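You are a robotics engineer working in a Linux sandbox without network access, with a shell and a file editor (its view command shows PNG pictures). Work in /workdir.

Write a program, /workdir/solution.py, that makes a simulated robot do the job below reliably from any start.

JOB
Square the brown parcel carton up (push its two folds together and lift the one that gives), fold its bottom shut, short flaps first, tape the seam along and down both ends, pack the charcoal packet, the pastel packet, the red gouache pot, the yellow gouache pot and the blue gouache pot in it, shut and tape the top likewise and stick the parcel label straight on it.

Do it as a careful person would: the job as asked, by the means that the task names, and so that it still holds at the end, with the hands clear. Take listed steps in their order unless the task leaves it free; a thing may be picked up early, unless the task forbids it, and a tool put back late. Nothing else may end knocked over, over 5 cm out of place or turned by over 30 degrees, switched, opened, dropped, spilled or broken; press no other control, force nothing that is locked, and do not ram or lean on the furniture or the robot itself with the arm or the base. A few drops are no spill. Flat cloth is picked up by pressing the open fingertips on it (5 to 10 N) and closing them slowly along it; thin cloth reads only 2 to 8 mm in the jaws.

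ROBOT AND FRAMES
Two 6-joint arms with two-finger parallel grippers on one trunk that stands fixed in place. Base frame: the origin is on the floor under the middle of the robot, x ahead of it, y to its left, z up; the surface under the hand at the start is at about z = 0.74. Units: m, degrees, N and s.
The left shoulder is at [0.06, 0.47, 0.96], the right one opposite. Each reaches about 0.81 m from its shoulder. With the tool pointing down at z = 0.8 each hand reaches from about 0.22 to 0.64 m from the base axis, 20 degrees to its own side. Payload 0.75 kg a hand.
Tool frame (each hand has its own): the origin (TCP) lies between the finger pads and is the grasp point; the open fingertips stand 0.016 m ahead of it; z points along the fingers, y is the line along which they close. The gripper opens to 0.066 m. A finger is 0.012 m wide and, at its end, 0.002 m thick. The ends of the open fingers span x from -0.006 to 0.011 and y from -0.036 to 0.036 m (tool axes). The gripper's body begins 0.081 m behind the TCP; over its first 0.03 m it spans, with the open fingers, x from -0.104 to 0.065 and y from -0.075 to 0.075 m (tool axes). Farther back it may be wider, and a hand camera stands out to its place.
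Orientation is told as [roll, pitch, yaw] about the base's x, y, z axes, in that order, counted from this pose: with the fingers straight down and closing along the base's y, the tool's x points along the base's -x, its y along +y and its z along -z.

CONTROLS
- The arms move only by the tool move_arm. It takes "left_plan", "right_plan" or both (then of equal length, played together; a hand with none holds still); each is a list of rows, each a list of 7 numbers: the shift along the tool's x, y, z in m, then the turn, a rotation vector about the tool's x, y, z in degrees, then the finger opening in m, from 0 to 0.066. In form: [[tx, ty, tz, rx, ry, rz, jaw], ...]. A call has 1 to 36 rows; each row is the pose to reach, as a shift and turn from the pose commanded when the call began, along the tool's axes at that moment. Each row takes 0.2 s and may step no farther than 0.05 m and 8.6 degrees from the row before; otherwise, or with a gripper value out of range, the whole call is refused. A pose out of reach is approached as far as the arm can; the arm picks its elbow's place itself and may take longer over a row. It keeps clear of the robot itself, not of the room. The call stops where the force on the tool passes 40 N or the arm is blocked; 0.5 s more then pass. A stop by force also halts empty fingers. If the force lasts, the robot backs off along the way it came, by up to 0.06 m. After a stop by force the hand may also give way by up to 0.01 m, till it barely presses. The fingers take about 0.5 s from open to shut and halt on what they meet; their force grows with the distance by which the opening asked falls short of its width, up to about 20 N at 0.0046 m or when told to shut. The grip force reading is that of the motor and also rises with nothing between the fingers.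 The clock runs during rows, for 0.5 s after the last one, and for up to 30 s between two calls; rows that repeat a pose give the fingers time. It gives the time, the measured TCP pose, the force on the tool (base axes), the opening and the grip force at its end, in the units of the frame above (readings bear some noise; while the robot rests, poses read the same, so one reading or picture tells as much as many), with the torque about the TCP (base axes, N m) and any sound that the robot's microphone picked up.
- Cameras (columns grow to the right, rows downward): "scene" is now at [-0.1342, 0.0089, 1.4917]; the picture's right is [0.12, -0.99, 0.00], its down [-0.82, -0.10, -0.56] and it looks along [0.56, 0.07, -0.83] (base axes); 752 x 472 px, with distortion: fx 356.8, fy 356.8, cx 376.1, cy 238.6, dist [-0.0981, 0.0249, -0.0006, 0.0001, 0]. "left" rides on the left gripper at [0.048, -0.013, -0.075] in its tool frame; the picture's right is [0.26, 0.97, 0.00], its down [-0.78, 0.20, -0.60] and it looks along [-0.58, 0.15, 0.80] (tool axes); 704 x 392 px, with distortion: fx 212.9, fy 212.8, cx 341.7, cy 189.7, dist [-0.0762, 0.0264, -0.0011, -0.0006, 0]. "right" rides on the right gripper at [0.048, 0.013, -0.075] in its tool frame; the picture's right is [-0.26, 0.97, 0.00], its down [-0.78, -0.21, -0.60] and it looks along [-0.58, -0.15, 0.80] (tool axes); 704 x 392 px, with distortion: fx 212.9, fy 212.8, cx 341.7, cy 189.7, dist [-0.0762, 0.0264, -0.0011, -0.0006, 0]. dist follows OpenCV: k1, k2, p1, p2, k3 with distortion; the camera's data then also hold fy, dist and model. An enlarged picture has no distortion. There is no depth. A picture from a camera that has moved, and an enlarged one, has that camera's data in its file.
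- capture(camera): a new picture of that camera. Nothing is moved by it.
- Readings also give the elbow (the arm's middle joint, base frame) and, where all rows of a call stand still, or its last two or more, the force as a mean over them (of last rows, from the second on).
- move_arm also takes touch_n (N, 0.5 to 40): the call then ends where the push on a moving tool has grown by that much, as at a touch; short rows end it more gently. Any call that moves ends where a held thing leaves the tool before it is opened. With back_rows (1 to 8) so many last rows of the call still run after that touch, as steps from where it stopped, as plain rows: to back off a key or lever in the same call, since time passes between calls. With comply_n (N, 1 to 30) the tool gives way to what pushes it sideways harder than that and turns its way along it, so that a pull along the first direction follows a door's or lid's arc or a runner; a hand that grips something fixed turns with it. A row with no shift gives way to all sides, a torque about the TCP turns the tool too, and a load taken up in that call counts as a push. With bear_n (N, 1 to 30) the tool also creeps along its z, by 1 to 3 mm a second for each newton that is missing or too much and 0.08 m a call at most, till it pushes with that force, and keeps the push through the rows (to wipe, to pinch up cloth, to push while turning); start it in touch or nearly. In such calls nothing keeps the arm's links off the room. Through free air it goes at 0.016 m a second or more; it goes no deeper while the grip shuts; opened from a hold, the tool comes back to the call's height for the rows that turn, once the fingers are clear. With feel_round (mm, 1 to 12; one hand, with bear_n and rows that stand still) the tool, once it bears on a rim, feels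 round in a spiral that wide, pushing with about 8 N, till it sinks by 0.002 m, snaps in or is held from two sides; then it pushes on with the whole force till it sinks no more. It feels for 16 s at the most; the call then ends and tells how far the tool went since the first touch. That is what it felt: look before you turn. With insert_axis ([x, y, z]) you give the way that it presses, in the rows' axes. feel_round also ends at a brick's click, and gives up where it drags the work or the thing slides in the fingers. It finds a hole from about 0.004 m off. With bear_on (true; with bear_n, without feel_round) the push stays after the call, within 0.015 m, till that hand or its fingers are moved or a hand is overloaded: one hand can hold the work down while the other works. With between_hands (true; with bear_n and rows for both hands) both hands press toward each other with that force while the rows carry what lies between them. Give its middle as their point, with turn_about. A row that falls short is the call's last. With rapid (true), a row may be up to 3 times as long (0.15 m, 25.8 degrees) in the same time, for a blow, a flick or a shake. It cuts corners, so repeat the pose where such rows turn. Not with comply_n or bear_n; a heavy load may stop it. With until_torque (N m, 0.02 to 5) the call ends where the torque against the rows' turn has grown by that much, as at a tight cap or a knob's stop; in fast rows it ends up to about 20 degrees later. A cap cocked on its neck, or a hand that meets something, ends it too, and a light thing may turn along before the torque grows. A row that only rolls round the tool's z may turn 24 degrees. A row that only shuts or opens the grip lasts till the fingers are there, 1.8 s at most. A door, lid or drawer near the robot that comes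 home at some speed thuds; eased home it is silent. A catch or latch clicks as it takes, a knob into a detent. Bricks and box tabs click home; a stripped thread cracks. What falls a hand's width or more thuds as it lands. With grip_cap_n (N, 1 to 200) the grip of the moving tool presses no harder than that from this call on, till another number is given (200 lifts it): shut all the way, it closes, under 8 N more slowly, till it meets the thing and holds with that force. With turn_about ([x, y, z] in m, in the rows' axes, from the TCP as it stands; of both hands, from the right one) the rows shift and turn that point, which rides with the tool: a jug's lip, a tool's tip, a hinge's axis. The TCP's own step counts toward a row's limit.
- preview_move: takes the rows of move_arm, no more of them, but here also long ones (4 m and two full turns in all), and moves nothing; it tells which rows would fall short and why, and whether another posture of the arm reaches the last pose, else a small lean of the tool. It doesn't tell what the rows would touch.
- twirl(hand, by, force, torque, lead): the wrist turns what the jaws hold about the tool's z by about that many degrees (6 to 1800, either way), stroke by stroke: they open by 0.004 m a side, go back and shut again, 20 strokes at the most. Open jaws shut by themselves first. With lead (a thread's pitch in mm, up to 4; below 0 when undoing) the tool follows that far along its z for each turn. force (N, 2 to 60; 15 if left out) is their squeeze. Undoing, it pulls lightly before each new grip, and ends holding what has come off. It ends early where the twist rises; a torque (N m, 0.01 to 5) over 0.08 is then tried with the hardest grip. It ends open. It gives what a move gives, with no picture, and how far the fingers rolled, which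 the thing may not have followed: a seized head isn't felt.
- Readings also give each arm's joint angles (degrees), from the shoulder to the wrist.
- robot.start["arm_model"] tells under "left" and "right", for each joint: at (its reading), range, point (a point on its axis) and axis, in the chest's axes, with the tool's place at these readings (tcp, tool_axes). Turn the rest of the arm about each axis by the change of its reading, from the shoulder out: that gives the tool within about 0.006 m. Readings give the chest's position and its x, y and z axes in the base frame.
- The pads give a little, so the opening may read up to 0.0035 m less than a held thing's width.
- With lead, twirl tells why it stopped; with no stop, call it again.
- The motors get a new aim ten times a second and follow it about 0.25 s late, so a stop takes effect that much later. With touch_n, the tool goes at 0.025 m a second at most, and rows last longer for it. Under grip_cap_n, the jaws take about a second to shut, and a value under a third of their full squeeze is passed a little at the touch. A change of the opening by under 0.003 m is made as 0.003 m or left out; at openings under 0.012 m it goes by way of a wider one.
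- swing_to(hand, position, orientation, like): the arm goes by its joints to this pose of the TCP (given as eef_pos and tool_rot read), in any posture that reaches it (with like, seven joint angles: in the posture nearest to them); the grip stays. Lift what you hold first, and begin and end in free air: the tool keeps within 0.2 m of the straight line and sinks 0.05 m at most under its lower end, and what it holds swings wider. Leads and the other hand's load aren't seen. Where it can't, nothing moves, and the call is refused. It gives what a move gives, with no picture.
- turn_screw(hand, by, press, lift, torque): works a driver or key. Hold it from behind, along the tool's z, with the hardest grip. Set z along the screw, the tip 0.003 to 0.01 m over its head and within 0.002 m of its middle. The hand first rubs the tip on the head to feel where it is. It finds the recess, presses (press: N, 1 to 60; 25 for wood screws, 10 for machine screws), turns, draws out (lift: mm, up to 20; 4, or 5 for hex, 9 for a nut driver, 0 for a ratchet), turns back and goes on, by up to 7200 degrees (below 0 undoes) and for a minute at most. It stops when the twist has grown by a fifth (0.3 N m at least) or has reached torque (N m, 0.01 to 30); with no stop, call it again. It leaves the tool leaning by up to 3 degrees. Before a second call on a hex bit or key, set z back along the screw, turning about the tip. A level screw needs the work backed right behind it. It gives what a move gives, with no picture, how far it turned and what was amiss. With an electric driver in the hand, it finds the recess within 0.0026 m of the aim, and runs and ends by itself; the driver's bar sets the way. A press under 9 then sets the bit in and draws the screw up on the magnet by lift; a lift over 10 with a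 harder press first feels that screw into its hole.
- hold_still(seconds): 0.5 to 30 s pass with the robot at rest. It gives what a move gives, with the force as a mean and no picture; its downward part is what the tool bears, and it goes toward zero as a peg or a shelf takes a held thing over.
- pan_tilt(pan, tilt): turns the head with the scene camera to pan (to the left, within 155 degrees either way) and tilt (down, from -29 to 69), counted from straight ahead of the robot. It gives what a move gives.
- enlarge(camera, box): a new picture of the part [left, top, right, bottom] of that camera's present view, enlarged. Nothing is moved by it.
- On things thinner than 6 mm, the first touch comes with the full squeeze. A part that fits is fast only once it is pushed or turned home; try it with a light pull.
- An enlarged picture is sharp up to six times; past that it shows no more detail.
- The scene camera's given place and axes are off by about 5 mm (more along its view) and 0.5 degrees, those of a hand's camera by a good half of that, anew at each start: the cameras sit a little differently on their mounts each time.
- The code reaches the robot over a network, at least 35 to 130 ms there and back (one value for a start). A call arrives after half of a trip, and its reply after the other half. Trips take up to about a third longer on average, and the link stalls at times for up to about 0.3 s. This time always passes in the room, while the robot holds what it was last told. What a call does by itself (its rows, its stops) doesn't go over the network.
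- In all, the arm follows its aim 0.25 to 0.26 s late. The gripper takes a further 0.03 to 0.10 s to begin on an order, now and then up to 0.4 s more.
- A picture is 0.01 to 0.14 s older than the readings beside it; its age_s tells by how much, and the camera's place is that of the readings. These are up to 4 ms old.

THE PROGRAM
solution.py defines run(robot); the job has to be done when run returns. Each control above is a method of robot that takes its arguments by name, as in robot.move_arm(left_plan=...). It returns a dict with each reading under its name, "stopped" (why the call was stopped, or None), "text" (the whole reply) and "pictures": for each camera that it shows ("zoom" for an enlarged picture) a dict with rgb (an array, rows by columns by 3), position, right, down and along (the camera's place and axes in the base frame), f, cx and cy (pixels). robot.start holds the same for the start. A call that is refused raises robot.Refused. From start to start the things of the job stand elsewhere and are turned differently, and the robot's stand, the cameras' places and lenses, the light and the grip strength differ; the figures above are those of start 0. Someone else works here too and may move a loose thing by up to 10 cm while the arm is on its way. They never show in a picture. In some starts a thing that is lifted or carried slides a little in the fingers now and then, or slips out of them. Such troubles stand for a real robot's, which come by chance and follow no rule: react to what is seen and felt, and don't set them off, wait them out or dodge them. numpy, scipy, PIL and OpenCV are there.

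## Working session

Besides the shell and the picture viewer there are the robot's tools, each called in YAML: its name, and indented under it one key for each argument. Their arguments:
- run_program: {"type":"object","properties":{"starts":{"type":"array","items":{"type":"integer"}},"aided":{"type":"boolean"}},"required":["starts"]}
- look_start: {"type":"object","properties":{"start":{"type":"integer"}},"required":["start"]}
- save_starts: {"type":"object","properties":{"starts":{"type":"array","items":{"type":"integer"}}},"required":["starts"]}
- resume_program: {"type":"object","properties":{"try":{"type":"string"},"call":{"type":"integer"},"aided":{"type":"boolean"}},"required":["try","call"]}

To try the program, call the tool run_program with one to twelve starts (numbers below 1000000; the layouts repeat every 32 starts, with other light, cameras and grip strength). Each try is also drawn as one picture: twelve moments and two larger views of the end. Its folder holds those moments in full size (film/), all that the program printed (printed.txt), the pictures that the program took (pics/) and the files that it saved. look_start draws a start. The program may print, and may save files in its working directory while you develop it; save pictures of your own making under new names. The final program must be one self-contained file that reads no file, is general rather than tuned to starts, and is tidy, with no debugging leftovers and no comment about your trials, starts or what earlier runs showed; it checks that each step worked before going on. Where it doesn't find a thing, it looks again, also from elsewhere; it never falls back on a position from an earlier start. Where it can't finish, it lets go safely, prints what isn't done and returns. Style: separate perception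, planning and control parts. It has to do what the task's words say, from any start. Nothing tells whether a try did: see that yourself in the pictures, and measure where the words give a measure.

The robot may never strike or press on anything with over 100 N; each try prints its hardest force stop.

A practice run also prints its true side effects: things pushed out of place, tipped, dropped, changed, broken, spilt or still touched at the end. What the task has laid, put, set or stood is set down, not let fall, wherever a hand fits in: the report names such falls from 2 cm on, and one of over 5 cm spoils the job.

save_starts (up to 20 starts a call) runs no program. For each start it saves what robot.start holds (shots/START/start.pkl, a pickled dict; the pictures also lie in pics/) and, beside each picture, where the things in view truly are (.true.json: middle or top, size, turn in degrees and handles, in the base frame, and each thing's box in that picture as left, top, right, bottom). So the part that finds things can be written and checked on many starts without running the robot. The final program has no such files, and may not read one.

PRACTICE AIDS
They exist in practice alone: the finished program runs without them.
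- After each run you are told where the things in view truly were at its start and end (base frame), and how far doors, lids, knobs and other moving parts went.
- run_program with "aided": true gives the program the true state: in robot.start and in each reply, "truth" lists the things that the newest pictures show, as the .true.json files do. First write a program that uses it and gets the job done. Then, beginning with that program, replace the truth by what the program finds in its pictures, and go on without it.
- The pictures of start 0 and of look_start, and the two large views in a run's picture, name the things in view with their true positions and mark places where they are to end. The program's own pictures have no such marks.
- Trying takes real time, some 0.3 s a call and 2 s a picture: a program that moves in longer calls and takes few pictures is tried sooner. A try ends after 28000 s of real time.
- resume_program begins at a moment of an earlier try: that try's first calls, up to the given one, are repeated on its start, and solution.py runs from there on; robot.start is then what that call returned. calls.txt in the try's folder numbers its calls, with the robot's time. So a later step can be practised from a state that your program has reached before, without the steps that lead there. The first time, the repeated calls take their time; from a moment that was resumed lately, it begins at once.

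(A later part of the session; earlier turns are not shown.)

```bash
cd /workdir; cat dev/src/d_plan.py
```

```text
# ======================================================================================
# Planning: hand poses
# ======================================================================================

SIGN = {LEFT: -1, RIGHT: 1}  # the end of the carton's x axis at which each hand works


def pitched(direction, pitch):
    cos, sin = cos_sin(pitch)
    return cos * unit(direction) - sin * Z


def level_jaws(direction, pitch):
    """Tool axes along a level direction, pitched down, closing sideways and with the camera underneath."""
    return tool_axes(pitched(direction, pitch), np.cross(Z, direction))


def with_point_at(point, rotation, local):
    """The tool pose that brings a point of the tool frame to a place."""
    return pose(point - rotation @ local, rotation)


def tip_corners(jaw):
    return FINGERTIP + block((-0.0055, 0.0055), (-jaw / 2 - 0.002, jaw / 2 + 0.002), (0.001,))


def touching(point, normal, rotation, jaw):
    """The fingertips over a point of a surface, with their nearest corner on it."""
    corners = tip_corners(jaw) @ rotation.T
    middle = corners.mean(axis=0)
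    return pose(point - middle - normal * ((corners - middle) @ normal).min(), rotation)


def both(poses_of, *arguments):
    """Paths for both hands, from a function of the hand and one waypoint's arguments."""
    return {hand: [poses_of(hand, *values) for values in zip(*arguments)] for hand in HANDS}


def away(hand, tool):
    """A short way back along the fingers and up, as far as the arm easily reaches."""
    path = [backed(tool, 0.04), raised(backed(tool, 0.04), np.clip(1.0 - tool[2, 3], 0.0, 0.08))]
    return [tool] + [waypoint for waypoint in path if stretch(hand, waypoint) < 0.595]


# Making room --------------------------------------------------------------------------

GUN_ASIDE = np.array([0.345, -0.305])
SQUARING_PLACE = np.array([0.485, 0.02, -90.0])


def outline(xs, ys, count=12):
    return block(np.linspace(*xs, count), np.linspace(*ys, count), (0.0,))


GUN_BULK = (drum(*GUN_ROLL[:2], ROLL_RADIUS, (0.0, 0.056)), block((-0.155, -0.03), (-0.03, 0.0), (0.0, 0.05)),
            block((-0.04, 0.0), (-0.03, 0.035), (0.0, 0.01)),
            np.vstack([drum(*GUN_ROLLER[:2], 0.016, (0.0, 0.058)), block((0.06,), (-0.03, 0.04), (0.0, 0.058))]))


def gun_bulk(gun):
    return [place(gun, corners) for corners in GUN_BULK]


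def gun_hold(gun):
    """Straight down on the handle, with the hand's camera toward the roller."""
    return gun @ pose(GUN_HOLD + GUN_Z * Z, rolled(DOWN, 180))


def drawing_hold(gun):
    """High enough on the handle for the hand's camera to pass over the label feeder."""
    return raised(gun_hold(gun), 0.017)


def gun_aside(room):
    """Where the gun lies least in the way: near the robot, and as far to the right as there is room."""
    def cost(frame):
        gap = room.around(np.vstack(gun_bulk(frame)))
        return np.linalg.norm(frame[:2, 3] - GUN_ASIDE) + 0.0005 * abs(yaw_of(frame)) - 5 * min(gap, 0.012)

    return min((level(GUN_ASIDE[0], y, TABLE_Z, yaw) for y in np.arange(GUN_ASIDE[1], -0.2, 0.005) for yaw in (-6, 0, 6)), key=cost)


def squaring_place(room):
    """Where the flat carton, with the fingers beside both its folds, has room."""
    half = FLAT_HALF + CARD
    needed = np.vstack([outline((-half, half), (-0.137, 0.137), 30), outline((-half - 0.03, -half), (-0.045, 0.045)),
                        outline((half, half + 0.045), (-0.025, 0.025))])

    def cost(change):
        x, y, yaw = SQUARING_PLACE + change
        gap = room.around(place(level(x, y, TABLE_Z, yaw), needed))
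        return np.linalg.norm(change * [1, 1, 0.004]) - 5 * min(gap, 0.012)

    changes = block(np.arange(-0.04, 0.021, 0.01), np.arange(-0.05, 0.051, 0.005), (-9, -6, -3, 0, 3, 6, 9))
    x, y, yaw = SQUARING_PLACE + min(changes, key=cost)
    return level(x, y, TABLE_Z, yaw)


def on_flat_carton(hand, flat, height):
    """The open fingertips over the flat carton's walls."""
    rotation = level_jaws(-SIGN[hand] * flat[:3, 0], 65)
    return touching(place(flat, [SIGN[hand] * 0.125, 0.0, 0.008 + height]), Z, rotation, JAW_OPEN)


# Squaring -----------------------------------------------------------------------------

FRONT_CORNER = FINGERTIP + [-0.0055, 0.0, 0.001]
KNIFE_EDGE = FINGERTIP + [0.0, -JAW_OPEN / 2, 0.001]
OVERBEND = 135
FOLD_HEIGHTS = (0.001, 0.0025, -0.001, 0.0, 0.004)  # the right fold gives only to a push at the level of its crease
SQUEEZES = {LEFT: ((70, 90, 105, 135), (0.012, 0.013, 0.011, 0.006)), RIGHT: ((35, 90, 100), (0.012, 0.007, 0.005))}


def at_fold(hand, flat, angle, squeeze, height):
    """The left fingertips at the left fold, or the right hand's lower fingertip at the right one.

    Up to square the right fold rises round the crease next to it. Beyond, it stays and the left fold rises.
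    Unless a squeeze is given, the hand aims as far inside the fold as it takes to move it at that angle.
    """
    squeeze = np.interp(angle, *SQUEEZES[hand]) if squeeze is None else squeeze
    crease = np.array([LENGTH - FLAT_HALF, 0.0, CARD])
    (cos, sin), (cos_over, sin_over) = cos_sin(min(angle, 90)), cos_sin(max(angle - 90, 0))
    right = crease + WIDTH * np.array([cos, 0.0, sin]) - 0.001 * Z
    left = crease + LENGTH * np.array([-cos_over, 0.0, sin_over])
    left += [np.interp(angle, [30, 90], [0, -CARD]), 0.0, np.interp(angle, [30, 90], [0.001, 0.012])]
    inward = -SIGN[hand] * unit(right - left)
    if hand == LEFT:
        rotation = level_jaws(flat[:3, 0], np.interp(angle, [35, 88, 120], [74, 43, 25]))
        return with_point_at(place(flat, left + squeeze * inward + height * Z), rotation, FRONT_CORNER)
    rotation = tool_axes(pitched(-flat[:3, 0], np.interp(angle, [10, 60, 90, 140], [75, 45, 45, 25])), Z)
    return with_point_at(place(flat, right + squeeze * inward + height * Z), rotation, KNIFE_EDGE)


def off_fold(hand, tool, flat):
    along = flat[:3, 0]
    offsets = (0.03 * (Z - along), 0.15 * Z - 0.05 * along) if hand == LEFT else (0.04 * along, 0.06 * (Z + along))
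    return [shifted(tool, offset) for offset in offsets]


# Moving the carton --------------------------------------------------------------------

FOLDING_PLACE = np.array([0.35, 0.0, -90.0])
BOTTOM_TAPING_PLACE, TOP_TAPING_PLACE = np.array([0.355, -0.062, -38.0]), np.array([0.374, -0.067, -37.0])
TIPPING_PLACE, PACKING_PLACE = np.array([0.40, 0.03, -90.0]), np.array([0.365, 0.05, -90.0])
LABELLING_PLACE = np.array([0.345, 0.02, -105.0])
BOTTOM_UP_Z, UPRIGHT_Z = TABLE_Z + LONG_HINGE + FLAP, TABLE_Z + LID


def standing(spot, height):
    return level(spot[0], spot[1], height, spot[2])


def clear_of_gun(spot, gun):
    """A place for the carton, moved to the left by as much as the gun lies to the left of its best place."""
    return spot + [0.0, np.clip(gun[1, 3] - GUN_ASIDE[1], 0.0, 0.02), 0.0]


def round_short_flap(hand, carton, angle=90.0, bend=0.0, back=0.0):
    """The jaws round the free edge of a short flap, which is bent outward; the walls are at the given angle."""
    wall = np.array([*cos_sin(angle), 0.0])
    outward = SIGN[hand] * np.cross(wall, Z)
    flap = turn(wall, SIGN[hand] * bend) @ Z
    point = SIGN[hand] * LENGTH / 2 * X + CARD / 2 * outward + 0.04 * wall + SHORT_HINGE * Z + 0.062 * flap
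    cos, sin = cos_sin(20)
    return backed(carton @ pose(point, tool_axes(-cos * flap - sin * wall, np.cross(flap, wall))), back)


def standing_up(carton, goal):
    """Frames that take the lying carton to where it stands."""
    lifted = pose([0.45, 0.02, 0.93], goal[:3, :3] @ turn(X, 90))
    return [raised(carton, 0.01), raised(carton, 0.05), lifted, raised(blend(lifted, goal, 0.5), 0.025),
            raised(goal, 0.03), goal]


@dataclass(frozen=True)
class Hold:
    """Fingertips side by side on the end walls. They grip with their ends or their sides, but not aslant."""
    across: float
    height: float
    pitch: float
    jaw: float
    squeeze: float

    def at(self, hand, carton, gap):
        outward = SIGN[hand] * X
        point = (END + gap) * outward + [0.0, self.across, self.height]
        return carton @ touching(point, outward, level_jaws(-outward, self.pitch), self.jaw)

    def way_to(self, hand, carton):
        """From the side of the hand's shoulder, with the hand's body above the long flaps."""
        if not self.pitch:
            return [raised(self.at(hand, carton, 0.03), 0.1), self.at(hand, carton, 0.02)]
        above = replace(self, height=0.05, pitch=85).at(hand, carton, 0.02)
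        nearer = carton[:3, 1] * np.sign((SHOULDER[hand] - carton[:3, 3]) @ carton[:3, 1])
        return [shifted(above, 0.06 * nearer + 0.04 * Z), above, self.at(hand, carton, 0.014)]


TIPPING_HOLD = Hold(-0.05, 0.0, 0, 0.05, 0.011)


def sliding_hold(carton):
    """Amid the end walls, or nearer to the shoulders where the carton stands too far off for that."""
    height = 0.015 if carton[2, 3] < BOTTOM_UP_Z - 0.01 else -0.025
    holds = [Hold(across, height, 72, JAW_OPEN, 0.009) for across in (0.0, -0.025, -0.05)]
    return next((hold for hold in holds if all(stretch(hand, hold.at(hand, carton, 0.02)) < 0.595 for hand in HANDS)),
                holds[-1])


def sliding(carton, goal):
    return [blend(carton, goal, share) for share in np.linspace(0, 1, 7)]


def tipping(carton):
    """Frames in which the carton is rolled onto its far wall, close above the table."""
    frames = []
    for angle in range(0, 91, 10):
        cos, sin = cos_sin(angle)
        middle = [np.interp(angle, [0, 90], [TIPPING_PLACE[0], 0.48]), TIPPING_PLACE[1], TABLE_Z + 0.02]
        frames.append(pose(middle + ((LONG_HINGE + FLAP) * cos + SIDE * sin) * Z, turn(Z, -90) @ turn(X, -angle)))
    return [raised(carton, 0.02)] + frames + [raised(frames[-1], -0.02)]


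# Folding ------------------------------------------------------------------------------

PUSHING_JAW, HOLDING_JAW = 0.04, 0.052
SHORT_OVERBEND = 160
FLAP_SIDESTEPS = (-0.003, -0.011, 0.005)  # across the carton, tried in turn while a hand catches on a long flap
HOLDING_AXES = level_jaws(X - 0.35 * Y, 53)


def on_flap(hinge, inward, angle, rotation, jaw, depth=0.0, radius=0.05):
    """Fingertips on the outer face of a flap that is folded in by an angle, in the carton's frame."""
    cos, sin = cos_sin(angle)
    normal = sin * Z - cos * inward
    return touching(hinge + radius * (sin * inward + cos * Z) + (CARD / 2 - depth) * normal, normal, rotation, jaw)


def on_short_flap(hand, carton, angle):
    """The hands' cameras face each other, for that is their slimmer side."""
    inward = -SIGN[hand] * X
    rotation = rolled(level_jaws(inward, np.interp(angle, [60, 150], [65, 88])), 180)
    return carton @ on_flap(SHORT_HINGE * Z - (END - CARD / 2) * inward, inward, angle, rotation, PUSHING_JAW)


def on_long_flap(hand, carton, angle, depth=0.0):
    """The left hand has the far flap and reaches it along the seam, so that it can go on to hold both."""
    inward = SIGN[hand] * Y
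    hinge = LONG_HINGE * Z - (SIDE - CARD / 2) * inward
    if hand == RIGHT:
        return carton @ on_flap(hinge + np.interp(angle, [55, 90], [-0.02, 0.025]) * X, inward, angle,
                                level_jaws(Y - 0.4 * X, 53), PUSHING_JAW, depth, 0.058)
    rotation = level_jaws(X - np.interp(angle, [-40, 10], [1.1, 0.35]) * Y, np.interp(angle, [-40, 10], [42, 53]))
    return carton @ on_flap(hinge + np.interp(angle, [-40, 10, 55, 90], [0.019, 0.009, 0.009, -0.025]) * X, inward, angle,
                            rotation, HOLDING_JAW, depth, np.interp(angle, [30, 90], [0.062, 0.044]))


def spreading(hand, carton, angle):
    """The shut fingertips on the inner face of a long flap that is bent outward by an angle.

    Both hands push toward the left end, where the left one can reach the far flap.
    """
    outward = -SIGN[hand] * Y
    along = SIGN[hand] * np.interp(angle, [-22, 0], [0.02, 0]) - 0.05
    return carton @ on_flap(LONG_HINGE * Z + (SIDE - CARD / 2) * outward + along * X, outward, angle,
                            rolled(level_jaws(-SIGN[hand] * X, 66), 180), 0.0, radius=0.06)


def astride_seam(carton, depth):
    """The left fingertips on both long flaps, toward their near end."""
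    return carton @ touching(np.array([-0.055, 0.0, LID - depth]), Z, HOLDING_AXES, HOLDING_JAW)


def beside_seam(carton, depth):
    """The left fingertips on the far flap, out of the tape gun's way."""
    return carton @ touching(np.array([-0.02, 0.06, LID - depth]), Z, level_jaws(X - 1.5 * Y, 47), HOLDING_JAW)


# Packing ------------------------------------------------------------------------------

# Where the goods stand, clear of the sweep of the short flaps, and the pitch at which the hand fits in there.
SLOTS = dict(zip(GOODS, ((-0.0485, 0.0, 82), (0.0485, 0.0, 82), (0.0, 0.052, 66), (0.0, -0.052, 103), (0.0, 0.0, 80))))
SPREAD = 36
CLEAR_OF_FLAPS = UPRIGHT_Z + SHORT_HINGE + FLAP + 0.018


def goods_grip(good, low=False):
    """The hand's pose in the frame of one of the goods. A low grip also takes a pot that lies on its side."""
    height = good.size[2] + 0.001 if len(good.yaws) > 1 else 0.031 if low else 0.042
    return pose(height * Z, level_jaws(X, SLOTS[good][2]))


def within(carton, frame):
    return bool(np.all(np.abs(place(invert(carton), frame[:3, 3])[:2]) < (END, SIDE)))


def goods_hold(good, frame, carton, others):
    """The frame of a thing, turned for a hold that clears the carton's flaps and the other things."""
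    def cost(turned):
        tool = turned @ goods_grip(good)
        hand = place(tool, np.vstack(HAND_SOLIDS))
        fingers = place(tool, block((0,), (-0.045, 0.045), (0,)))
        gap = min([np.linalg.norm(fingers[:, :2] - other[:2, 3], axis=1).min() for other in others], default=1)
        in_deck = np.minimum(DECK[:, 0].max() + 0.015 - hand[:, 0], DECK[0, 2] + 0.025 - hand[:, 2]).max()
        in_flaps = place(invert(carton), hand)[:, 0].max() + END + 0.015
        return abs(yaw_of(turned)) + 4000 * np.maximum([in_deck, in_flaps, 0.045 - gap], 0).sum()

    return min((frame @ level(0, 0, 0, yaw) for yaw in range(0, 360, 10 if len(good.yaws) == 1 else 180)), key=cost)


def into_slot(good, carton):
    """Frames of a thing from over the carton's near flap down to its place; it leans toward the middle."""
    along, across, _ = SLOTS[good]
    floor = -LID + CARD * (2 if along else 1)
    slot = carton @ pose([along, across, floor], turn(Y, -150 * along) @ turn(Z, 90))
    high = carton @ level(-0.06, 0.0, CLEAR_OF_FLAPS - carton[2, 3], 90)
    inside = carton @ pose([along / 3, across / 2, 0.055], invert(carton)[:3, :3] @ slot[:3, :3])
    return [high, inside, shifted(slot, 0.032 * Z - 0.1 * along * carton[:3, 0]), slot]


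# Taping -------------------------------------------------------------------------------

# Each waypoint: the roller's place along the seam, its height over the lid, and the rise of the handle.
OVER_FAR_END = (0.115, 0.04, 100)


@dataclass(frozen=True)
class Stroke:
    """The roller comes by some waypoints, is pressed on at the first of the next, rolls along those and leaves.

    Pressing changes a waypoint as given per metre; on the walls that makes up for the gun twisting in the jaws.
    It goes on till the hand lags by the firm length, or to the deepest. The spots are where the tape shows afterward.
    """
    coming: tuple
    rolling: tuple
    leaving: tuple
    pressing: tuple
    firm: float
    deepest: float
    spots: tuple


def wall_spots(end):
    return tuple((end * END, 0, LID - depth) for depth in (0.013, 0.024, 0.035))


def lid_spots(end):
    return tuple((end * along, 0, LID) for along in np.arange(0.006, 0.112, 0.013))


ON_WALL = END - 0.001 + ROLLER_RADIUS
UP_FAR_WALL = Stroke(((0.165, 0.045, 105), (0.168, -0.034, 119)),
                     tuple((ON_WALL, height, np.interp(height, [0.0, 0.03], [120, 112]))
                           for height in (-0.034, -0.046, -0.012, -0.027, 0.002, -0.013, 0.012, 0.0, 0.03)),
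                     (OVER_FAR_END,), (-1, 0.35, 220), 0.0145, 0.044, wall_spots(1))
ALONG_FAR_HALF = Stroke(((0.09, 0.045, 100),),
                        tuple((x, ROLLER_RADIUS, 97 + 30 * x) for x in (0.09, 0.106, 0.09, 0.07, 0.04, 0.008)),
                        ((0.008, 0.035, 97),), (0, -1, 0), 0.011, 0.024, lid_spots(1))
ALONG_NEAR_HALF = Stroke(((0.018, 0.045, 95),),
                         tuple((x, ROLLER_RADIUS, 93 + 60 * x) for x in (0.018, -0.025, -0.07, -0.122)),
                         ((-0.135, 0.035, 80),), (0, -1, 0), 0.011, 0.024, lid_spots(-1))
DOWN_NEAR_WALL = Stroke(((-0.168, 0.045, 55), (-0.168, -0.006, 37)),
                        tuple((-ON_WALL, *rest) for rest in ((-0.014, 34), (-0.005, 34), (-0.02, 34), (-0.034, 34),
                                                             (-0.046, 34), (-0.046, 48))),
                        ((-0.16, -0.03, 52), (-0.165, 0.035, 60)), (1, 0.5, -230), 0.011, 0.04, wall_spots(-1))
STROKES = (UP_FAR_WALL, ALONG_FAR_HALF, ALONG_NEAR_HALF, DOWN_NEAR_WALL)
SNAGGED_LAG = 0.018               # the roller lags by this much along a face when it is caught on an edge
SIDESTEPS = (0.0, 0.012, -0.012)  # across the seam, tried in turn while no tape takes


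def behind_far_wall(carton):
    """The way to where the hand's camera looks back at the end wall that the scene camera cannot see."""
    return [carton @ pose(point, level_jaws(-X, 88)) for point in ([0.18, -0.08, LID + 0.055], [0.18, 0.0, LID + 0.008])]


def gun_on(carton, along, height, rise):
    """The gun over the seam; it leans a little toward the shoulder where the arm would be too stretched."""
    cos, sin = cos_sin(rise)
    handle = sin * Z - cos * X
    upright = np.column_stack([-handle, np.cross(Y, handle), -Y])

    def leaning(angle):
        return carton @ with_point_at(np.array([along, 0.0, LID + height]), turn(X, angle) @ upright, ROLLER)

    leans = [12, 6, 0]
    return leaning(np.interp(EASY_STRETCH, [stretch(RIGHT, leaning(lean) @ gun_grip()) for lean in leans], leans))


def beyond_carton(carton):
    """A gun pose on the way between its resting place and the far end of the seam."""
    return shifted(gun_on(carton, 0.15, 0.02, 105), -0.1 * carton[:3, 1])


def off_carton(carton, gun):
    """Gun poses that take the roller from wherever it is on the carton to over the far end of the seam."""
    along, across, _ = place(invert(carton) @ gun, ROLLER)
    if abs(across) > 0.05:
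        return []
    if abs(along) < END:
        return [gun_on(carton, along, 0.05, 95), gun_on(carton, *OVER_FAR_END)]
    waypoints = [(0.168, 0.035, 105)] if along > 0 else [*DOWN_NEAR_WALL.leaving, (0.0, 0.05, 90)]
    return [gun_on(carton, *waypoint) for waypoint in waypoints + [OVER_FAR_END]]


def pivoted(gun, angle):
    """The gun with its handle raised by an angle and its roller end still on the table, from where it would fall flat."""
    nose = pose(np.vstack(GUN_BULK)[:, 0].max() * X)
    return gun @ nose @ pose(np.zeros(3), turn(Y, angle)) @ invert(nose)


def lifting(gun):
    """Hand poses along which the lying gun swings down in the jaws, till it hangs free."""
    swinging = [pivoted(gun, angle) @ gun_grip(angle, 0.0) for angle in np.linspace(0, GUN_HANG, 5)[1:]]
    return swinging + [raised(swinging[-1], 0.035)]


def laying_down(gun, hang, slide):
    """Hand poses from where the hanging gun's roller end meets the table, to where the hand took the lying gun."""
    gun = gun @ pose((GUN_SLIDE / 2 - slide) * X)
    return [pivoted(gun, (hang - 14) * share) @ gun_grip(hang * share, slide) for share in np.linspace(1, 0, 4)]


def way_to_seam(gun, carton):
    """Gun poses from where it hangs over its resting place to beside the far end of the seam."""
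    high = raised(pivoted(gun, GUN_HANG), 0.1)
    return [high] + swung(high, beyond_carton(carton))


def swung(first, second, count=8):
    """Gun poses from one to the other, with the roller on a straight line."""
    middle = pose(ROLLER)
    return [blend(first @ middle, second @ middle, share) @ invert(middle) for share in np.linspace(0, 1, count + 1)[1:]]


# Labelling ----------------------------------------------------------------------------

def pinch_on(label, along, height):
    """The frame of the label's held end, which is bent up so that the hand clears what the label lies on."""
    return label @ pose([LABEL_LENGTH / 2 - LABEL_FREE + along, 0.0, height], turn(Y, LABEL_BEND))


def to_label(label):
    return [pinch_on(label, *offset) @ label_grip() for offset in ((-0.015, 0.08), (-0.028, 0.02), (-0.028, 0), (0, 0))]


def peeling(label):
    return [pinch_on(label, *offset) @ label_grip() for offset in ((0.005, 0.025), (0.02, 0.055), (0.035, 0.085), (0.04, 0.15))]


def label_place(carton):
    """Amid the far long flap, with the free end toward the left hand."""
    return carton @ level(0.005, SIDE / 2 - 0.001, LID, 180)


def laying(spot):
    """Frames of the held end, from where the free end meets the carton till the label lies on it."""
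    chords = ((LABEL_BEND + LABEL_DROOP, 1.0), (45, 0.995), (35, 0.985), (25, 0.98), (15, 0.98))
    return [pinch_on(spot, LABEL_FREE * (1 - share * cos_sin(angle)[0]), LABEL_FREE * share * cos_sin(angle)[1])
            for angle, share in chords]


def off_label(tool, label):
    return [shifted(tool, label[:3, :3] @ offset) for offset in ([-0.012, 0, -0.006], [-0.035, 0, -0.004], [-0.05, 0, 0.08])]


def on_label(label, along, depth, jaw):
    """The left fingertips on the label."""
    return label @ touching(np.array([along, 0.0, -depth]), Z, level_jaws(-X, 60), jaw)


def dabbing(label, jaw):
    """Pairs of hand poses over and on the label, all along it; rubbing would drag the light carton along."""
    return [[on_label(label, along, depth, jaw) for depth in (-0.01, 0.005)] for along in np.linspace(0.048, -0.048, 5)]
```

```bash
cd /workdir; cat dev/src/b_control.py
```

```text
# ======================================================================================
# Control: arm model
# ======================================================================================

SHOULDER = {LEFT: np.array([0.06, 0.47, 0.96]), RIGHT: np.array([0.06, -0.47, 0.96])}
MIRROR = {LEFT: -1, RIGHT: 1}
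UPPER_ARM, FOREARM, HAND = np.array([0.06, 0.0, 0.3]), 0.3, 0.2
EASY_STRETCH = 0.574
JOINT_LOW = np.array([-174, -103, 3, -174, -104, -174])
JOINT_HIGH = np.array([174, 69, 177, 174, 125, 174])
FLANGE = np.column_stack([-Z, Y, X])
PARK_JOINTS = np.array([0.0, -22.0, 112.0, 0.0, 90.0, 0.0])


def chain(hand, joints):
    """The tool pose, and a point on and the direction of each joint's axis."""
    side, shoulder = MIRROR[hand], SHOULDER[hand]
    waist = turn(Z, side * joints[0])
    upper = waist @ turn(Y, joints[1])
    elbow = shoulder + upper @ UPPER_ARM
    fore = upper @ turn(Y, joints[2] - 90)
    wrist = elbow + FOREARM * fore[:, 0]
    twisted = fore @ turn(X, side * joints[3])
    bent = twisted @ turn(Y, joints[4])
    flange = bent @ turn(X, side * joints[5])
    points = np.array([shoulder, shoulder, elbow, elbow, wrist, wrist])
    axes = np.array([side * Z, waist[:, 1], waist[:, 1], side * fore[:, 0], twisted[:, 1], side * bent[:, 0]])
    return pose(wrist + HAND * flange[:, 0], flange @ FLANGE), points, axes


def tool_at(hand, joints):
    return chain(hand, joints)[0]


def corrected(hand, tool, joints, offset):
    """The true pose of a tool whose joint readings are off by the given angles."""
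    return tool_at(hand, joints + offset) @ invert(tool_at(hand, joints)) @ tool


def stretch(hand, tool):
    """The distance from the shoulder to the wrist."""
    return np.linalg.norm(backed(tool, HAND)[:3, 3] - SHOULDER[hand])


def postures(hand, tool):
    """The elbow-up joint angles within range that reach a tool pose."""
    side = MIRROR[hand]
    wrist = tool[:3, 3] - HAND * tool[:3, 2] - SHOULDER[hand]
    out, span, upper = np.hypot(*wrist[:2]), np.linalg.norm(wrist), np.linalg.norm(UPPER_ARM)
    cosine = (upper ** 2 + span ** 2 - FOREARM ** 2) / (2 * upper * span)
    if abs(cosine) > 1:
        return []
    waist = np.degrees(np.arctan2(wrist[1], wrist[0]))
    rise = np.arctan2(wrist[2], out) + np.arccos(cosine)
    shoulder = np.degrees(np.arctan2(UPPER_ARM[2], UPPER_ARM[0]) - rise)
    droop = -np.degrees(np.arctan2(wrist[2] - upper * np.sin(rise), out - upper * np.cos(rise)))
    local = (turn(Z, waist) @ turn(Y, droop)).T @ tool[:3, :3] @ FLANGE.T
    roll = np.degrees(np.arctan2(local[1, 0], -local[2, 0]))
    bend = np.degrees(np.arccos(np.clip(local[0, 0], -1, 1)))
    rest = (turn(X, roll) @ turn(Y, bend)).T @ local
    twist = np.degrees(np.arctan2(rest[2, 1], rest[1, 1]))
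    arm = [side * waist, shoulder, droop - shoulder + 90]
    found = [np.array(arm + [side * wrap(roll + flip), sign * bend, side * wrap(twist + flip)])
             for flip, sign in ((0, 1), (180, -1))]
    return [joints for joints in found if (joints >= JOINT_LOW).all() and (joints <= JOINT_HIGH).all()]


def nearest_posture(hand, tool, like):
    return min(postures(hand, tool), key=lambda joints: np.abs(joints - like).sum(), default=None)


def subdivide(paths, step, angle):
    """Waypoint lists of equal length, cut into equally many small steps."""
    fine = {hand: [] for hand in paths}
    for index in range(1, len(next(iter(paths.values())))):
        gaps = np.array([apart(path[index - 1], path[index]) for path in paths.values()])
        count = max(1, int(np.ceil((gaps / [step, angle]).max() - 1e-6)))
        for hand, path in paths.items():
            fine[hand] += [blend(path[index - 1], path[index], (i + 1) / count) for i in range(count)]
    return fine


def worst_jump(hand, joints, path):
    """The largest joint step while following a path from a posture."""
    worst = 0.0
    for tool in subdivide({hand: [path[0]] + list(path)}, 0.02, 5)[hand]:
        following = nearest_posture(hand, tool, joints)
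        if following is None:
            return np.inf
        worst, joints = max(worst, np.abs(following - joints).max()), following
    return worst


def posture_for(hand, path, like):
    """Joint angles at the start of a path from which all of it can be followed, or None."""
    rated = [(max(worst_jump(hand, joints, path), 15) + 0.01 * np.abs(joints - like).sum(), joints)
             for joints in postures(hand, path[0])]
    return min((item for item in rated if item[0] < 50), key=lambda item: item[0], default=(0, None))[1]


def joint_steps(first, stations, angle=7):
    """Postures a few degrees apart on straight lines through the stations."""
    steps = []
    for begin, goal in zip([first] + list(stations), stations):
        count = max(1, int(np.ceil(np.abs(goal - begin).max() / angle)))
        steps += list(np.linspace(begin, goal, count + 1)[1:])
    return steps


def parked(joints):
    """The parked arm with about the same wrist angles."""
    return np.r_[PARK_JOINTS[:3], joints[3], np.copysign(np.clip(abs(joints[4]), 20, 90), joints[4]), joints[5]]


def stays_high(hand, first, second):
    """Whether the fingertips stay about as high on the way as at its lower end, or above all things."""
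    tips = np.array([tool_at(hand, joints)[:3, 3] for joints in np.linspace(first, second, 13)])
    floor = np.where(np.abs(tips[:, 1]) > 0.3, 0.93, 1.05)
    return bool((tips[:, 2] > np.minimum(floor, min(tips[0, 2], tips[-1, 2]) - 0.01)).all())


def way_between(hand, first, second):
    """Stations from one posture to another. The wrist bends through straight only in the parked arm."""
    if first[4] * second[4] > 0:
        direct = stays_high(hand, first, second) and np.abs(second - first)[3:].max() < 100
        return [second] if direct else [parked(first), parked(second), second]
    before = np.r_[PARK_JOINTS[:3], (first[3] + second[3]) / 2, np.copysign(20, first[4]), (first[5] + second[5]) / 2]
    return [parked(first), before, before * [1, 1, 1, 1, -1, 1], parked(second), second]


def sag_and_friction(hand, joints, load):
    """By how much each soft joint sinks under gravity, and trails behind when it turns."""
    tool, points, axes = chain(hand, joints)
    shoulder, elbow, wrist = points[::2]

    def lever(point):
        return -np.cross(axes, point - points)[:, 2]

    torque = (0.8 * lever((shoulder + elbow) / 2) * [1, 1, 0, 0, 0, 0]
              + 0.7 * lever((elbow + wrist) / 2) * [1, 1, 1, 0, 0, 0]
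              + lever(0.55 * wrist + 0.45 * tool[:3, 3]) + load[0] * lever(place(tool, load[1])))
    sag = torque * [0, -1.56, -0.57, -4.76, -2.75, 0] + [0, -0.13, -0.15, 0, 0, 0]
    return sag, np.abs(torque) * [0, 0.46, 0.61, 0, 0, 0] + [0.17, 0.64, 0.18, 0.17, 0.25, 0.17]


# ======================================================================================
# Control: moving the arms
# ======================================================================================

NO_LOAD = (0.0, np.zeros(3))
MAX_ROWS, ROW_STEP, ROW_ANGLE = 36, 0.048, 8.3


@dataclass
class Aim:
    """Where a hand is meant to be, and the command that brings its soft joints there."""
    wanted: np.ndarray
    joints: np.ndarray
    command: np.ndarray
    drag: np.ndarray = field(default_factory=lambda: np.zeros(6))


class Arms:
    """Moves the hands along wanted poses, making up for the joints' sag and friction."""

    def __init__(self, robot):
        self.robot = robot
        self.reading = robot.start
        self.sounds = []
        self.busy = set()
        self.adrift = set()  # hands whose commanded pose is known only roughly
        self.load = {hand: NO_LOAD for hand in HANDS}
        self.offset = {hand: np.zeros(6) for hand in HANDS}
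        self.trim = {hand: np.zeros(6) for hand in HANDS}
        self.jaw = {hand: min(self.width(hand), JAW_OPEN) for hand in HANDS}
        self.aim = {hand: self._aim_here(hand) for hand in HANDS}

    def call(self, name, **arguments):
        try:
            reply = getattr(self.robot, name)(**arguments)
        except self.robot.Refused as refusal:
            raise Trouble(f"{name} was refused: {refusal}") from refusal
        if "left_eef_pos" in reply:
            self.reading = reply
        self.sounds += [sound.strip() for sound in str(reply.get("heard") or "").split(",") if sound]
        return reply

    def told(self, hand):
        """The tool pose and the joint angles as the motors read them."""
        rotation = Rotation.from_euler("xyz", self.reading[hand + "_tool_rot"], degrees=True)
        return (pose(self.reading[hand + "_eef_pos"], rotation.as_matrix() @ DOWN),
                np.delete(self.reading[hand + "_joint angles"], 2))

    def measured(self, hand):
        return corrected(hand, *self.told(hand), self.offset[hand])

    def joints(self, hand):
        return self.told(hand)[1] + self.offset[hand]

    def width(self, hand):
        return self.reading[hand + "_grip_width"]

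    def force(self, hand):
        """The force on the tool; the joints' friction shows in it too."""
        return np.array(self.reading[hand + "_wrist_force"])

    def wanted(self, hand):
        return self.aim[hand].wanted

    def lag(self, hand):
        """How far the hand is held off its wanted place; it grows with the force of a contact."""
        return self.measured(hand)[:3, 3] - self.wanted(hand)[:3, 3]

    def set_offset(self, hand, offset):
        """Takes on new errors of the joint readings; the hand stays where it is."""
        aim = self.aim[hand]
        aim.joints = aim.joints + offset - self.offset[hand]
        aim.wanted, self.offset[hand] = tool_at(hand, aim.joints), offset

    def free_hands(self):
        """The hands that hold nothing and are up in the air."""
        return [hand for hand in HANDS if hand not in self.busy and self.wanted(hand)[2, 3] > TABLE_Z + 0.07]

    def _aim_here(self, hand):
        here = self.measured(hand)
        joints = nearest_posture(hand, here, self.joints(hand))
        return Aim(here, self.joints(hand) if joints is None else joints, self.told(hand)[0])

    def _aim_next(self, hand, last, joints, wanted):
        drag = np.clip(last.drag + (joints - last.joints) / 0.12, -1, 1)
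        sag, friction = sag_and_friction(hand, joints, self.load[hand])
        command = tool_at(hand, joints - self.offset[hand] + sag + friction * drag + self.trim[hand])
        return Aim(wanted, joints, command, drag)

    def _aims_along(self, hand, path):
        aims = [self.aim[hand]]
        for wanted in path:
            joints = nearest_posture(hand, wanted, aims[-1].joints)
            if joints is None or np.abs(joints - aims[-1].joints).max() > 100:
                raise Trouble(f"the {hand} hand cannot reach {wanted[:3, 3].round(2)}")
            aims.append(self._aim_next(hand, aims[-1], joints, wanted))
        return aims

    def _send(self, aims, options):
        """Plays lists of aims, the first of each being the present one. False after a stop."""
        commands = subdivide({hand: [aim.command for aim in aims[hand]] for hand in aims}, ROW_STEP, ROW_ANGLE)
        origins = {hand: aims[hand][0].command for hand in aims}
        count = len(next(iter(commands.values())))
        for part in np.array_split(np.arange(count), -(-count // MAX_ROWS)):
            plans = {}
            for hand in aims:
                plans[hand + "_plan"] = self._rows(hand, [invert(origins[hand]) @ commands[hand][index] for index in part])
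                origins[hand] = commands[hand][part[-1]]
            idle = {hand: self.told(hand)[0] for hand in HANDS if hand not in aims}
            reply = self.call("move_arm", **plans, **options)
            if reply["stopped"] or any("out of reach" in key for key in reply):
                self.adrift.update(aims)
                self.aim.update({hand: self._aim_here(hand) for hand in aims})
                if reply["stopped"]:
                    self._restore(idle)
                if "left the tool" in (reply["stopped"] or ""):
                    raise Slipped("something has slipped out of the jaws")
                return False
        self.aim.update({hand: aims[hand][-1] for hand in aims})
        return True

    def _restore(self, idle):
        """A stop also turns the command of a resting hand into its measured pose; this gives the old one again."""
        for hand, tool in idle.items():
            self.adrift.add(hand)
            steps = subdivide({hand: [np.eye(4), invert(tool) @ self.aim[hand].command]}, ROW_STEP, ROW_ANGLE)[hand]
            self.call("move_arm", **{hand + "_plan": self._rows(hand, steps)})

    def _rows(self, hand, changes):
        return [[*change[:3, 3].tolist(), *turn_vector(change[:3, :3]).tolist(), float(self.jaw[hand])]
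                for change in changes]

    def move(self, paths, step=0.025, angle=5.5, jaws=None, hold=0, **options):
        """Moves hands together through their waypoints. False if a force stopped them."""
        paths = {hand: [path] if isinstance(path, np.ndarray) else list(path) for hand, path in paths.items()}
        count = max(map(len, paths.values()), default=1)
        for hand, opening in (jaws or {}).items():
            self.jaw[hand] = opening
            paths.setdefault(hand, [self.wanted(hand)] * count)
        fine = subdivide({hand: [self.wanted(hand)] + path for hand, path in paths.items()}, step, angle)
        return self._send({hand: self._aims_along(hand, path + path[-1:] * hold) for hand, path in fine.items()},
                          options)

    def follow(self, paths, tries=3, despite_slip=False, **options):
        """As move, but after a stop it goes on from the nearest part of the paths."""
        paths = {hand: [path] if isinstance(path, np.ndarray) else list(path) for hand, path in paths.items()}
        paths = subdivide({hand: [self.wanted(hand)] + path for hand, path in paths.items()},
                          options.get("step", 0.025), options.get("angle", 5.5))
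        for _ in range(tries):
            try:
                if self.move(paths, **options):
                    return
            except Slipped:
                if not despite_slip:
                    raise
            gaps = sum(np.array([apart(self.measured(hand), tool) for tool in path]) @ [1, 0.003]
                       for hand, path in paths.items())
            paths = {hand: path[int(np.argmin(gaps)):] for hand, path in paths.items()}
        raise Trouble("something is in the way of the hands")

    def grip(self, jaws, force=None):
        options = {} if force is None else {"grip_cap_n": force}
        self.move({}, jaws=jaws, hold=3 if force is None else 7, **options)

    def wait(self, seconds):
        self.call("hold_still", seconds=seconds)

    def synchronise(self, hand):
        """Gives an absolute command near where the hand is, for the relative moves to count from."""
        joints = self.aim[hand].joints
        aim = self._aim_next(hand, self.aim[hand], joints, tool_at(hand, joints))
        angles = Rotation.from_matrix(aim.command[:3, :3] @ DOWN).as_euler("xyz", degrees=True)
        self.call("swing_to", hand=hand, position=aim.command[:3, 3].tolist(), orientation=angles.tolist(),
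                  like=np.insert(joints, 2, 0).tolist())
        self.aim[hand] = aim
        self.adrift.discard(hand)

    def anchor(self, hand):
        """Synchronises a hand that is in free air, if there is cause for it and its posture allows."""
        if hand in self.adrift or np.linalg.norm(self.lag(hand)) > 0.009:
            with suppress(Trouble):
                self.synchronise(hand)

    def glide(self, hand, stations):
        """Goes by the joints through the given postures, in free air."""
        self.trim[hand] = np.zeros(6)
        for _ in range(3):
            aims = [self.aim[hand]]
            for joints in joint_steps(aims[0].joints, stations):
                aims.append(self._aim_next(hand, aims[-1], joints, tool_at(hand, joints)))
            if self._send({hand: aims}, {}):
                return self.anchor(hand)
            steps = np.array([aim.joints for aim in aims])
            stations = steps[np.abs(steps - self.aim[hand].joints).sum(axis=1).argmin():]
        raise Trouble(f"the {hand} arm is blocked")

    def park(self, hand):
        """Takes a hand that is clear of things out of the camera's view."""
        joints = self.aim[hand].joints
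        if not self.parked(hand):
            self.glide(hand, [parked(joints)])

    def parked(self, *hands):
        return any(np.abs(self.aim[hand].joints[:3] - PARK_JOINTS[:3]).max() < 5 for hand in hands)

    def travel(self, hand, path):
        """Goes to the start of a path in a posture that suits all of it."""
        now = self.aim[hand].joints
        joints = posture_for(hand, path, now)
        if joints is None:
            raise Trouble(f"the {hand} hand has no posture for {path[0][:3, 3].round(2)}")
        self.glide(hand, way_between(hand, now, joints))

    def take_up_lag(self, *hands):
        """From the next move on, makes up for what the hands now lag by in free air."""
        for hand in hands:
            joints = nearest_posture(hand, self.measured(hand), self.aim[hand].joints)
            if joints is not None:
                self.trim[hand] = np.clip(self.trim[hand] + self.aim[hand].joints - joints, -3, 3)

    def feel_down(self, hand, depth=0.012):
        """Lowers a hand by small steps until it rests on something. False if it meets nothing."""
        for _ in range(int(depth / 0.002) + 1):
            before = self.measured(hand)[2, 3]
            if not self.move({hand: raised(self.wanted(hand), -0.002)}, hold=1):
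                return False
            if before - self.measured(hand)[2, 3] < 0.0005 and self.lag(hand)[2] > 0.002:
                return True
        return False
```

```bash
cd /workdir; sed -n '/== s4/,$p' runs/068_start40/out.txt | cut -c1-250 | head -60; echo; echo ------; sed -n '/== s4/,$p' runs/068_start43/out.txt | cut -c1-250 | head -90
```

```text
== s4 @114 t=259.9
   seen Carton [346  -2] -89 [4. 1.] 0.92 0.84 0.01 | true [341  -4 876] y-90
   seen Carton [345  -2] -89 [7. 1.] 0.92 0.84 0.01 | true [341  -4 876] y-90
[121] short1 l p[341  84 910] e[-1 -3  5] w40 | r p[343 -88 909] e[-1  3  4] w40
[122] short l p[340  96 898] e[-2 -4  4] w40 | r p[343 -99 899] e[-2  5  4] w40
   gun at [ 343 -268  740] y7 rest [ 345 -270  740] y6 red tape gun [ 337 -269  769] y5.0 t0
   seen Carton [345  -3] -90 [3. 1.] 0.93 0.95 0.02 | true [340  -3 876] y-90
   seen Carton [345  -3] -90 [-2.  2.] 0.86 0.94 0.02 | true [340  -3 876] y-90
136 carry 0 gap -9 give 11 hold z -23 rest 12 wallz 876 F 27 -27
137 carry 4 gap -6 give 8 hold z -23 rest 11 wallz 877 F 6 -15
   seen Carton [358 -53] -37 [ 1. -1.] 0.91 0.94 0.04 | true in [351 -50 921] y-38.0
   seen Carton [355 -54] -40 [ 5. -1.] 0.9 0.93 0.04 | true [353 -51 876] y-38
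[149] long l p[366   2 948] e[ 5  0 15] w53 | r p[360 -93 945] e[ 1  5 13] w39
   T bb=90 bt=0 fb=90 lb=95 rb=93
   seen Carton [348 -58] -38 [90. 90.] 0.85 0.99 0.01 | true in [347 -60 921] y-38.0
[153] astride l p[308 -22 948] e[ 8 -3 17] w53 | r p[ 448 -407 1138] e[0 2 0] w39
   T bb=90 bt=-2 fb=90 lb=95 lt=0 rb=93
[160] lifted r p[ 385 -281  950] e[ 2 -2  4] w22 q[  30    6  103    0   70 -157]
   gun 71.0 -16 0.82 0.69 roller err [ 1  0 18]
  !! HANG 162 [71.095 -0.016]
  !! TROUBLE 162 the right hand cannot reach [ 0.54 -0.22  1.15]
  !! TROUBLE 162 the right hand cannot reach [ 0.54 -0.22  1.15]
  !! TROUBLE 162 the right hand cannot reach [ 0.54 -0.22  1.15]
  !! TROUBLE 162 the right hand cannot reach [ 0.54 -0.22  1.15]
  !! TROUBLE 162 the right hand cannot reach [ 0.54 -0.22  1.15]
_aims_along:399 < move:445 < follow:455 < put_gun_down:2221 < withdraw:1687 < attempt:1672 < attempt:1681 
ERROR Trouble('the right hand cannot reach [ 0.54 -0.22  1.15]')

------
== s4 @144 t=351.0
   seen Carton [348   3] -90 [4. 1.] 0.94 0.95 0.04 | true [343   2 876] y-90
   seen Carton [348   3] -90 [6. 1.] 0.94 0.95 0.04 | true [343   2 876] y-90
[151] short1 l p[344  88 910] e[-1 -4  6] w40 | r p[344 -84 910] e[-1  3  5] w40
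[152] short l p[343  99 898] e[-2 -5  4] w40 | r p[344 -94 899] e[-1  5  5] w40
   gun at [ 346 -301  740] y2 rest [ 345 -305  740] y0 red tape gun [ 343 -301  769] y0.0 t0
   seen Carton [348   3] -90 [2. 3.] 0.94 0.97 0.02 | true [341   3 876] y-90
   seen Carton [348   3] -90 [-2.  3.] 0.89 0.97 0.02 | true [341   3 876] y-90
166 carry 0 gap -9 give 11 hold z -23 rest 13 wallz 876 F 28 -25
167 carry 4 gap -6 give 8 hold z -23 rest 12 wallz 876 F 20 -15
   seen Carton [364 -68] -37 [-1.  4.] 0.91 0.8 0.09 | true in [349 -66 921] y-37.0
   seen Carton [363 -67] -37 [-3.  4.] 0.9 0.68 0.15 | true in [349 -66 921] y-37.0
[179] long l p[372 -12 946] e[ 6  0 13] w52 | r p[ 367 -109  946] e[ 2  4 14] w39
   T bb=90 bt=0 fb=90 ft=0 lb=93 rb=94
   seen Carton [354 -72] -28 [90. 90.] 0.82 0.89 0.08 | true in [349 -76 921] y-31.0
[183] astride l p[308 -41 946] e[ 8  0 15] w53 | r p[ 446 -404 1137] e[0 0 0] w39
   T bb=90 bt=0 fb=90 lb=93 lt=0 rb=94
  [189] STOP stopped in row 8 (right hand): the held thing left the tool; the comma
  !! SLIPPED 190
   gun at [ 344 -308  740] y1 rest [ 345 -305  740] y0 red tape gun [ 341 -308  769] y-1.0 t0
[202] lifted r p[ 384 -324  946] e[1 0 0] w22 q[  24    3  108    0   68 -156]
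   gun 44.0 -2 0.93 0.78 roller err [ 5  2 -8]
   seen Carton [353 -74] -27 [90. 90.] 0.75 0.92 0.04 | true in [346 -79 921] y-31.0
   gun 44.0 -2 0.94 0.72 roller err [ 5  3 -9]
227 93 15 129 > 126 27 9 122 e 10 14 b 338 -79 -31 depth 46 rips 4 shift [0 0 0]
   gun 45.0 -2 0.91 0.65 roller err [ 8  8 -1]
243 8 4 97 > 22 6 11 97 e 0 12 b 335 -78 -31 depth 8 rips 4 shift [0 0 0]
   gun 43.0 -2 0.91 0.65 roller err [7 0 5]
257 -122 4 85 > -108 2 11 86 e 1 13 b 336 -77 -31 depth 8 rips 5 shift [0 0 0]
   gun 42.0 -2 0.71 0.64 roller err [ 4 -3  5]
275 -113 -35 42 > -142 -17 -56 51 e -9 -4 b 350 -79 -26 depth 23 rips 2 shift [0 0 0]
0.21 0.20 0.18 0.16 0.15 0.13 0.12 0.11 0.12    tape 1 #########
0.22 0.22 0.28 0.40 0.33 0.23 0.22 0.36 0.29    tape 2 #########
0.50 0.48 0.47    tape 3 ###
   gun 43.0 -9 0.93 0.8 roller err [ -2 -10   1]
  [282] STOP stopped in row 8 (right hand): the held thing left the tool; the comma
  !! TROUBLE 283 something has slipped out of the jaws
   seen Carton [350 -77] -25 [90. 90.] 0.92 0.91 0.04 | true in [344 -77 921] y-26.0
   gun at [ 378 -338  740] y17 rest [ 345 -305  740] y0 red tape gun [ 376 -339  769] y15.0 t0
  !! TROUBLE 293 the right hand has no posture for [ 0.34 -0.37  0.86]
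   seen Carton [350 -77] -25 [90. 90.] 0.93 0.91 0.04 | true in [344 -77 921] y-26.0
   gun at [ 378 -338  740] y17 rest [ 345 -305  740] y0 red tape gun [ 376 -339  769] y15.0 t0
  !! TROUBLE 296 the right hand has no posture for [ 0.34 -0.37  0.86]
   seen Carton [351 -77] -24 [90. 90.] 0.92 0.91 0.04 | true in [344 -77 921] y-26.0
   gun at [ 378 -338  740] y17 rest [ 345 -305  740] y0 red tape gun [ 376 -339  769] y15.0 t0
  !! TROUBLE 299 the right hand has no posture for [ 0.33 -0.37  0.86]
   seen Carton [350 -77] -25 [90. 90.] 0.93 0.91 0.04 | true in [344 -77 921] y-26.0
   gun at [ 378 -338  740] y17 rest [ 345 -305  740] y0 red tape gun [ 376 -339  769] y15.0 t0
  !! TROUBLE 302 the right hand has no posture for [ 0.33 -0.37  0.86]
travel:515 < reach:1699 < hover:1708 < grasp_gun:1789 < draw_gun:1771 < settle_gun:1783 < seal:1966 
ERROR Trouble('the right hand has no posture for [ 0.33 -0.37  0.86]')
```

```bash
cd /workdir; cat dev/lg.py | head -40; python3 dev/lg.py 068 40 152 163 'red tape gun' 'carton' 2>&1 | cut -c1-260; ls runs/068_start40 runs/068_start40/film; cat dev/t_hang.py
```

```text
"""lg.py run start from to [names]: truth per call"""
import sys,pickle,numpy as np
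r,s,a,b=map(int,sys.argv[1:5]); keys=sys.argv[5:] or ['carton']
for n,name,kw,rp,w in pickle.load(open('/workdir/runs/%03d_start%d/log.pkl'%(r,s),'rb')):
    if a<=n<=b:
        T={t['name'].replace('brown parcel ',''):t for t in rp.get('truth',[])}
        f=lambda t:'%s%s'%((np.array(t.get('centre',t.get('top')))*1e3).round().astype(int),' '.join('%s%s'%(k[0],t[k]) for k in('yaw','tilt','now') if k in t))
        print(n,name[:4],' | '.join(f(T[k]) if k in T else '-' for k in keys),*[(np.array(rp[h+'_eef_pos'])*1e3).round().astype(int) for h in('left','right') if h+'_eef_pos' in rp],rp.get('heard') or '')
152 move - | [ 291 -131  876]y-38.0 t90 [309 -19 948] [ 357 -102 1005] 
153 move - | [ 291 -131  876]y-38.0 t90 [309 -20 948] [ 444 -407 1133] 
154 move - | [ 290 -131  876]y-38.0 t90 [309 -20 948] [ 443 -408 1134] 
155 move [ 337 -269  769]y5.0 t0 | [ 290 -131  876]y-38.0 t90 [309 -20 948] [ 290 -296  863] 
156 enla [ 337 -269  769]y5.0 t0 | [ 290 -131  876]y-38.0 t90 
157 move [ 337 -269  769]y5.0 t0 | [ 290 -131  876]y-38.0 t90 [309 -20 948] [ 291 -294  765] 
158 move [ 337 -268  769]y4.0 t0 | [ 290 -132  876]y-38.0 t90 [309 -20 948] [ 290 -295  764] 
159 move [ 395 -264  884]y5.0 t64 | [ 297 -131  876]y-34.0 t90 [309 -20 948] [ 379 -286  949] 
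160 move [ 396 -264  885]y5.0 t65 | [ 297 -131  876]y-34.0 t90 [309 -20 948] [ 380 -286  950] 
161 move [ 489 -255 1060]y105.0 t101 | [ 326 -122  876]y-16.0 t90 [310 -19 948] [ 474 -275 1124] 
162 enla [ 489 -255 1059]y105.0 t101 | [ 326 -122  876]y-16.0 t90 
runs/068_start40:
calls.txt
film
film.png
log.pkl
out.txt
pics
printed.txt
shots.pkl
snap.pkl
solution.py

runs/068_start40/film:
00_0s.png
01_16s.png
02_40s.png
03_75s.png
04_93s.png
05_116s.png
06_139s.png
07_192s.png
08_233s.png
09_291s.png
10_348s.png
11_400s.png
from ds import *
import re,sys
for d in sorted(glob.glob('/workdir/runs/%s_start*'%sys.argv[1])):
    out=open(d+'/out.txt').read(); rows={r[0]:r for r in pickle.load(open(d+'/log.pkl','rb'))}
    s=d.split('start')[1]
    o=[l for f in [d+'/out.txt']+sorted(glob.glob('/workdir/runs/*_start%s/out.txt'%s))[::-1] for l in open(f) if l.startswith('cal')]
    off=np.array([float(x) for x in re.findall(r'\[([^\]]*)\]',o[0])[3].split()])
    res=[]
    for m in re.finditer(r'\[(\d+)\] lifted.*\n.*?gun (\S+) (\S+)',out):
        n=int(m.group(1))
        def G(n):
            rp=rows[n][3]; t={t['name']:t for t in rp['truth']}['red tape gun']
            M=corrected(RIGHT,pose(rp['right_eef_pos'],Rotation.from_euler('xyz',rp['right_tool_rot'],degrees=True).as_matrix()@DOWN),np.delete(rp['right_joint angles'],2),off)
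            like=M@invert(gun_grip(0 if t['tilt']<5 else 50)); c=np.array(t['centre']); R=Rotation.align_vectors([np.array(t['handles'][0])-c,like[:3,1]],[[-.094,-.0165,0],Y],weights=[np.inf,1])[0].as_matrix()
            return mm(place(invert(pose(c-GUN_Z*R[:,2],R)),M[:3,3])), t['tilt'], rp['right_grip_force']
        a,b=G(n-2),G(n)
        res.append('%s -> %s t%d F%.0f est %s'%(a[0],b[0],b[1],b[2],m.group(2)))
    print(s,' ;  '.join(res))
```

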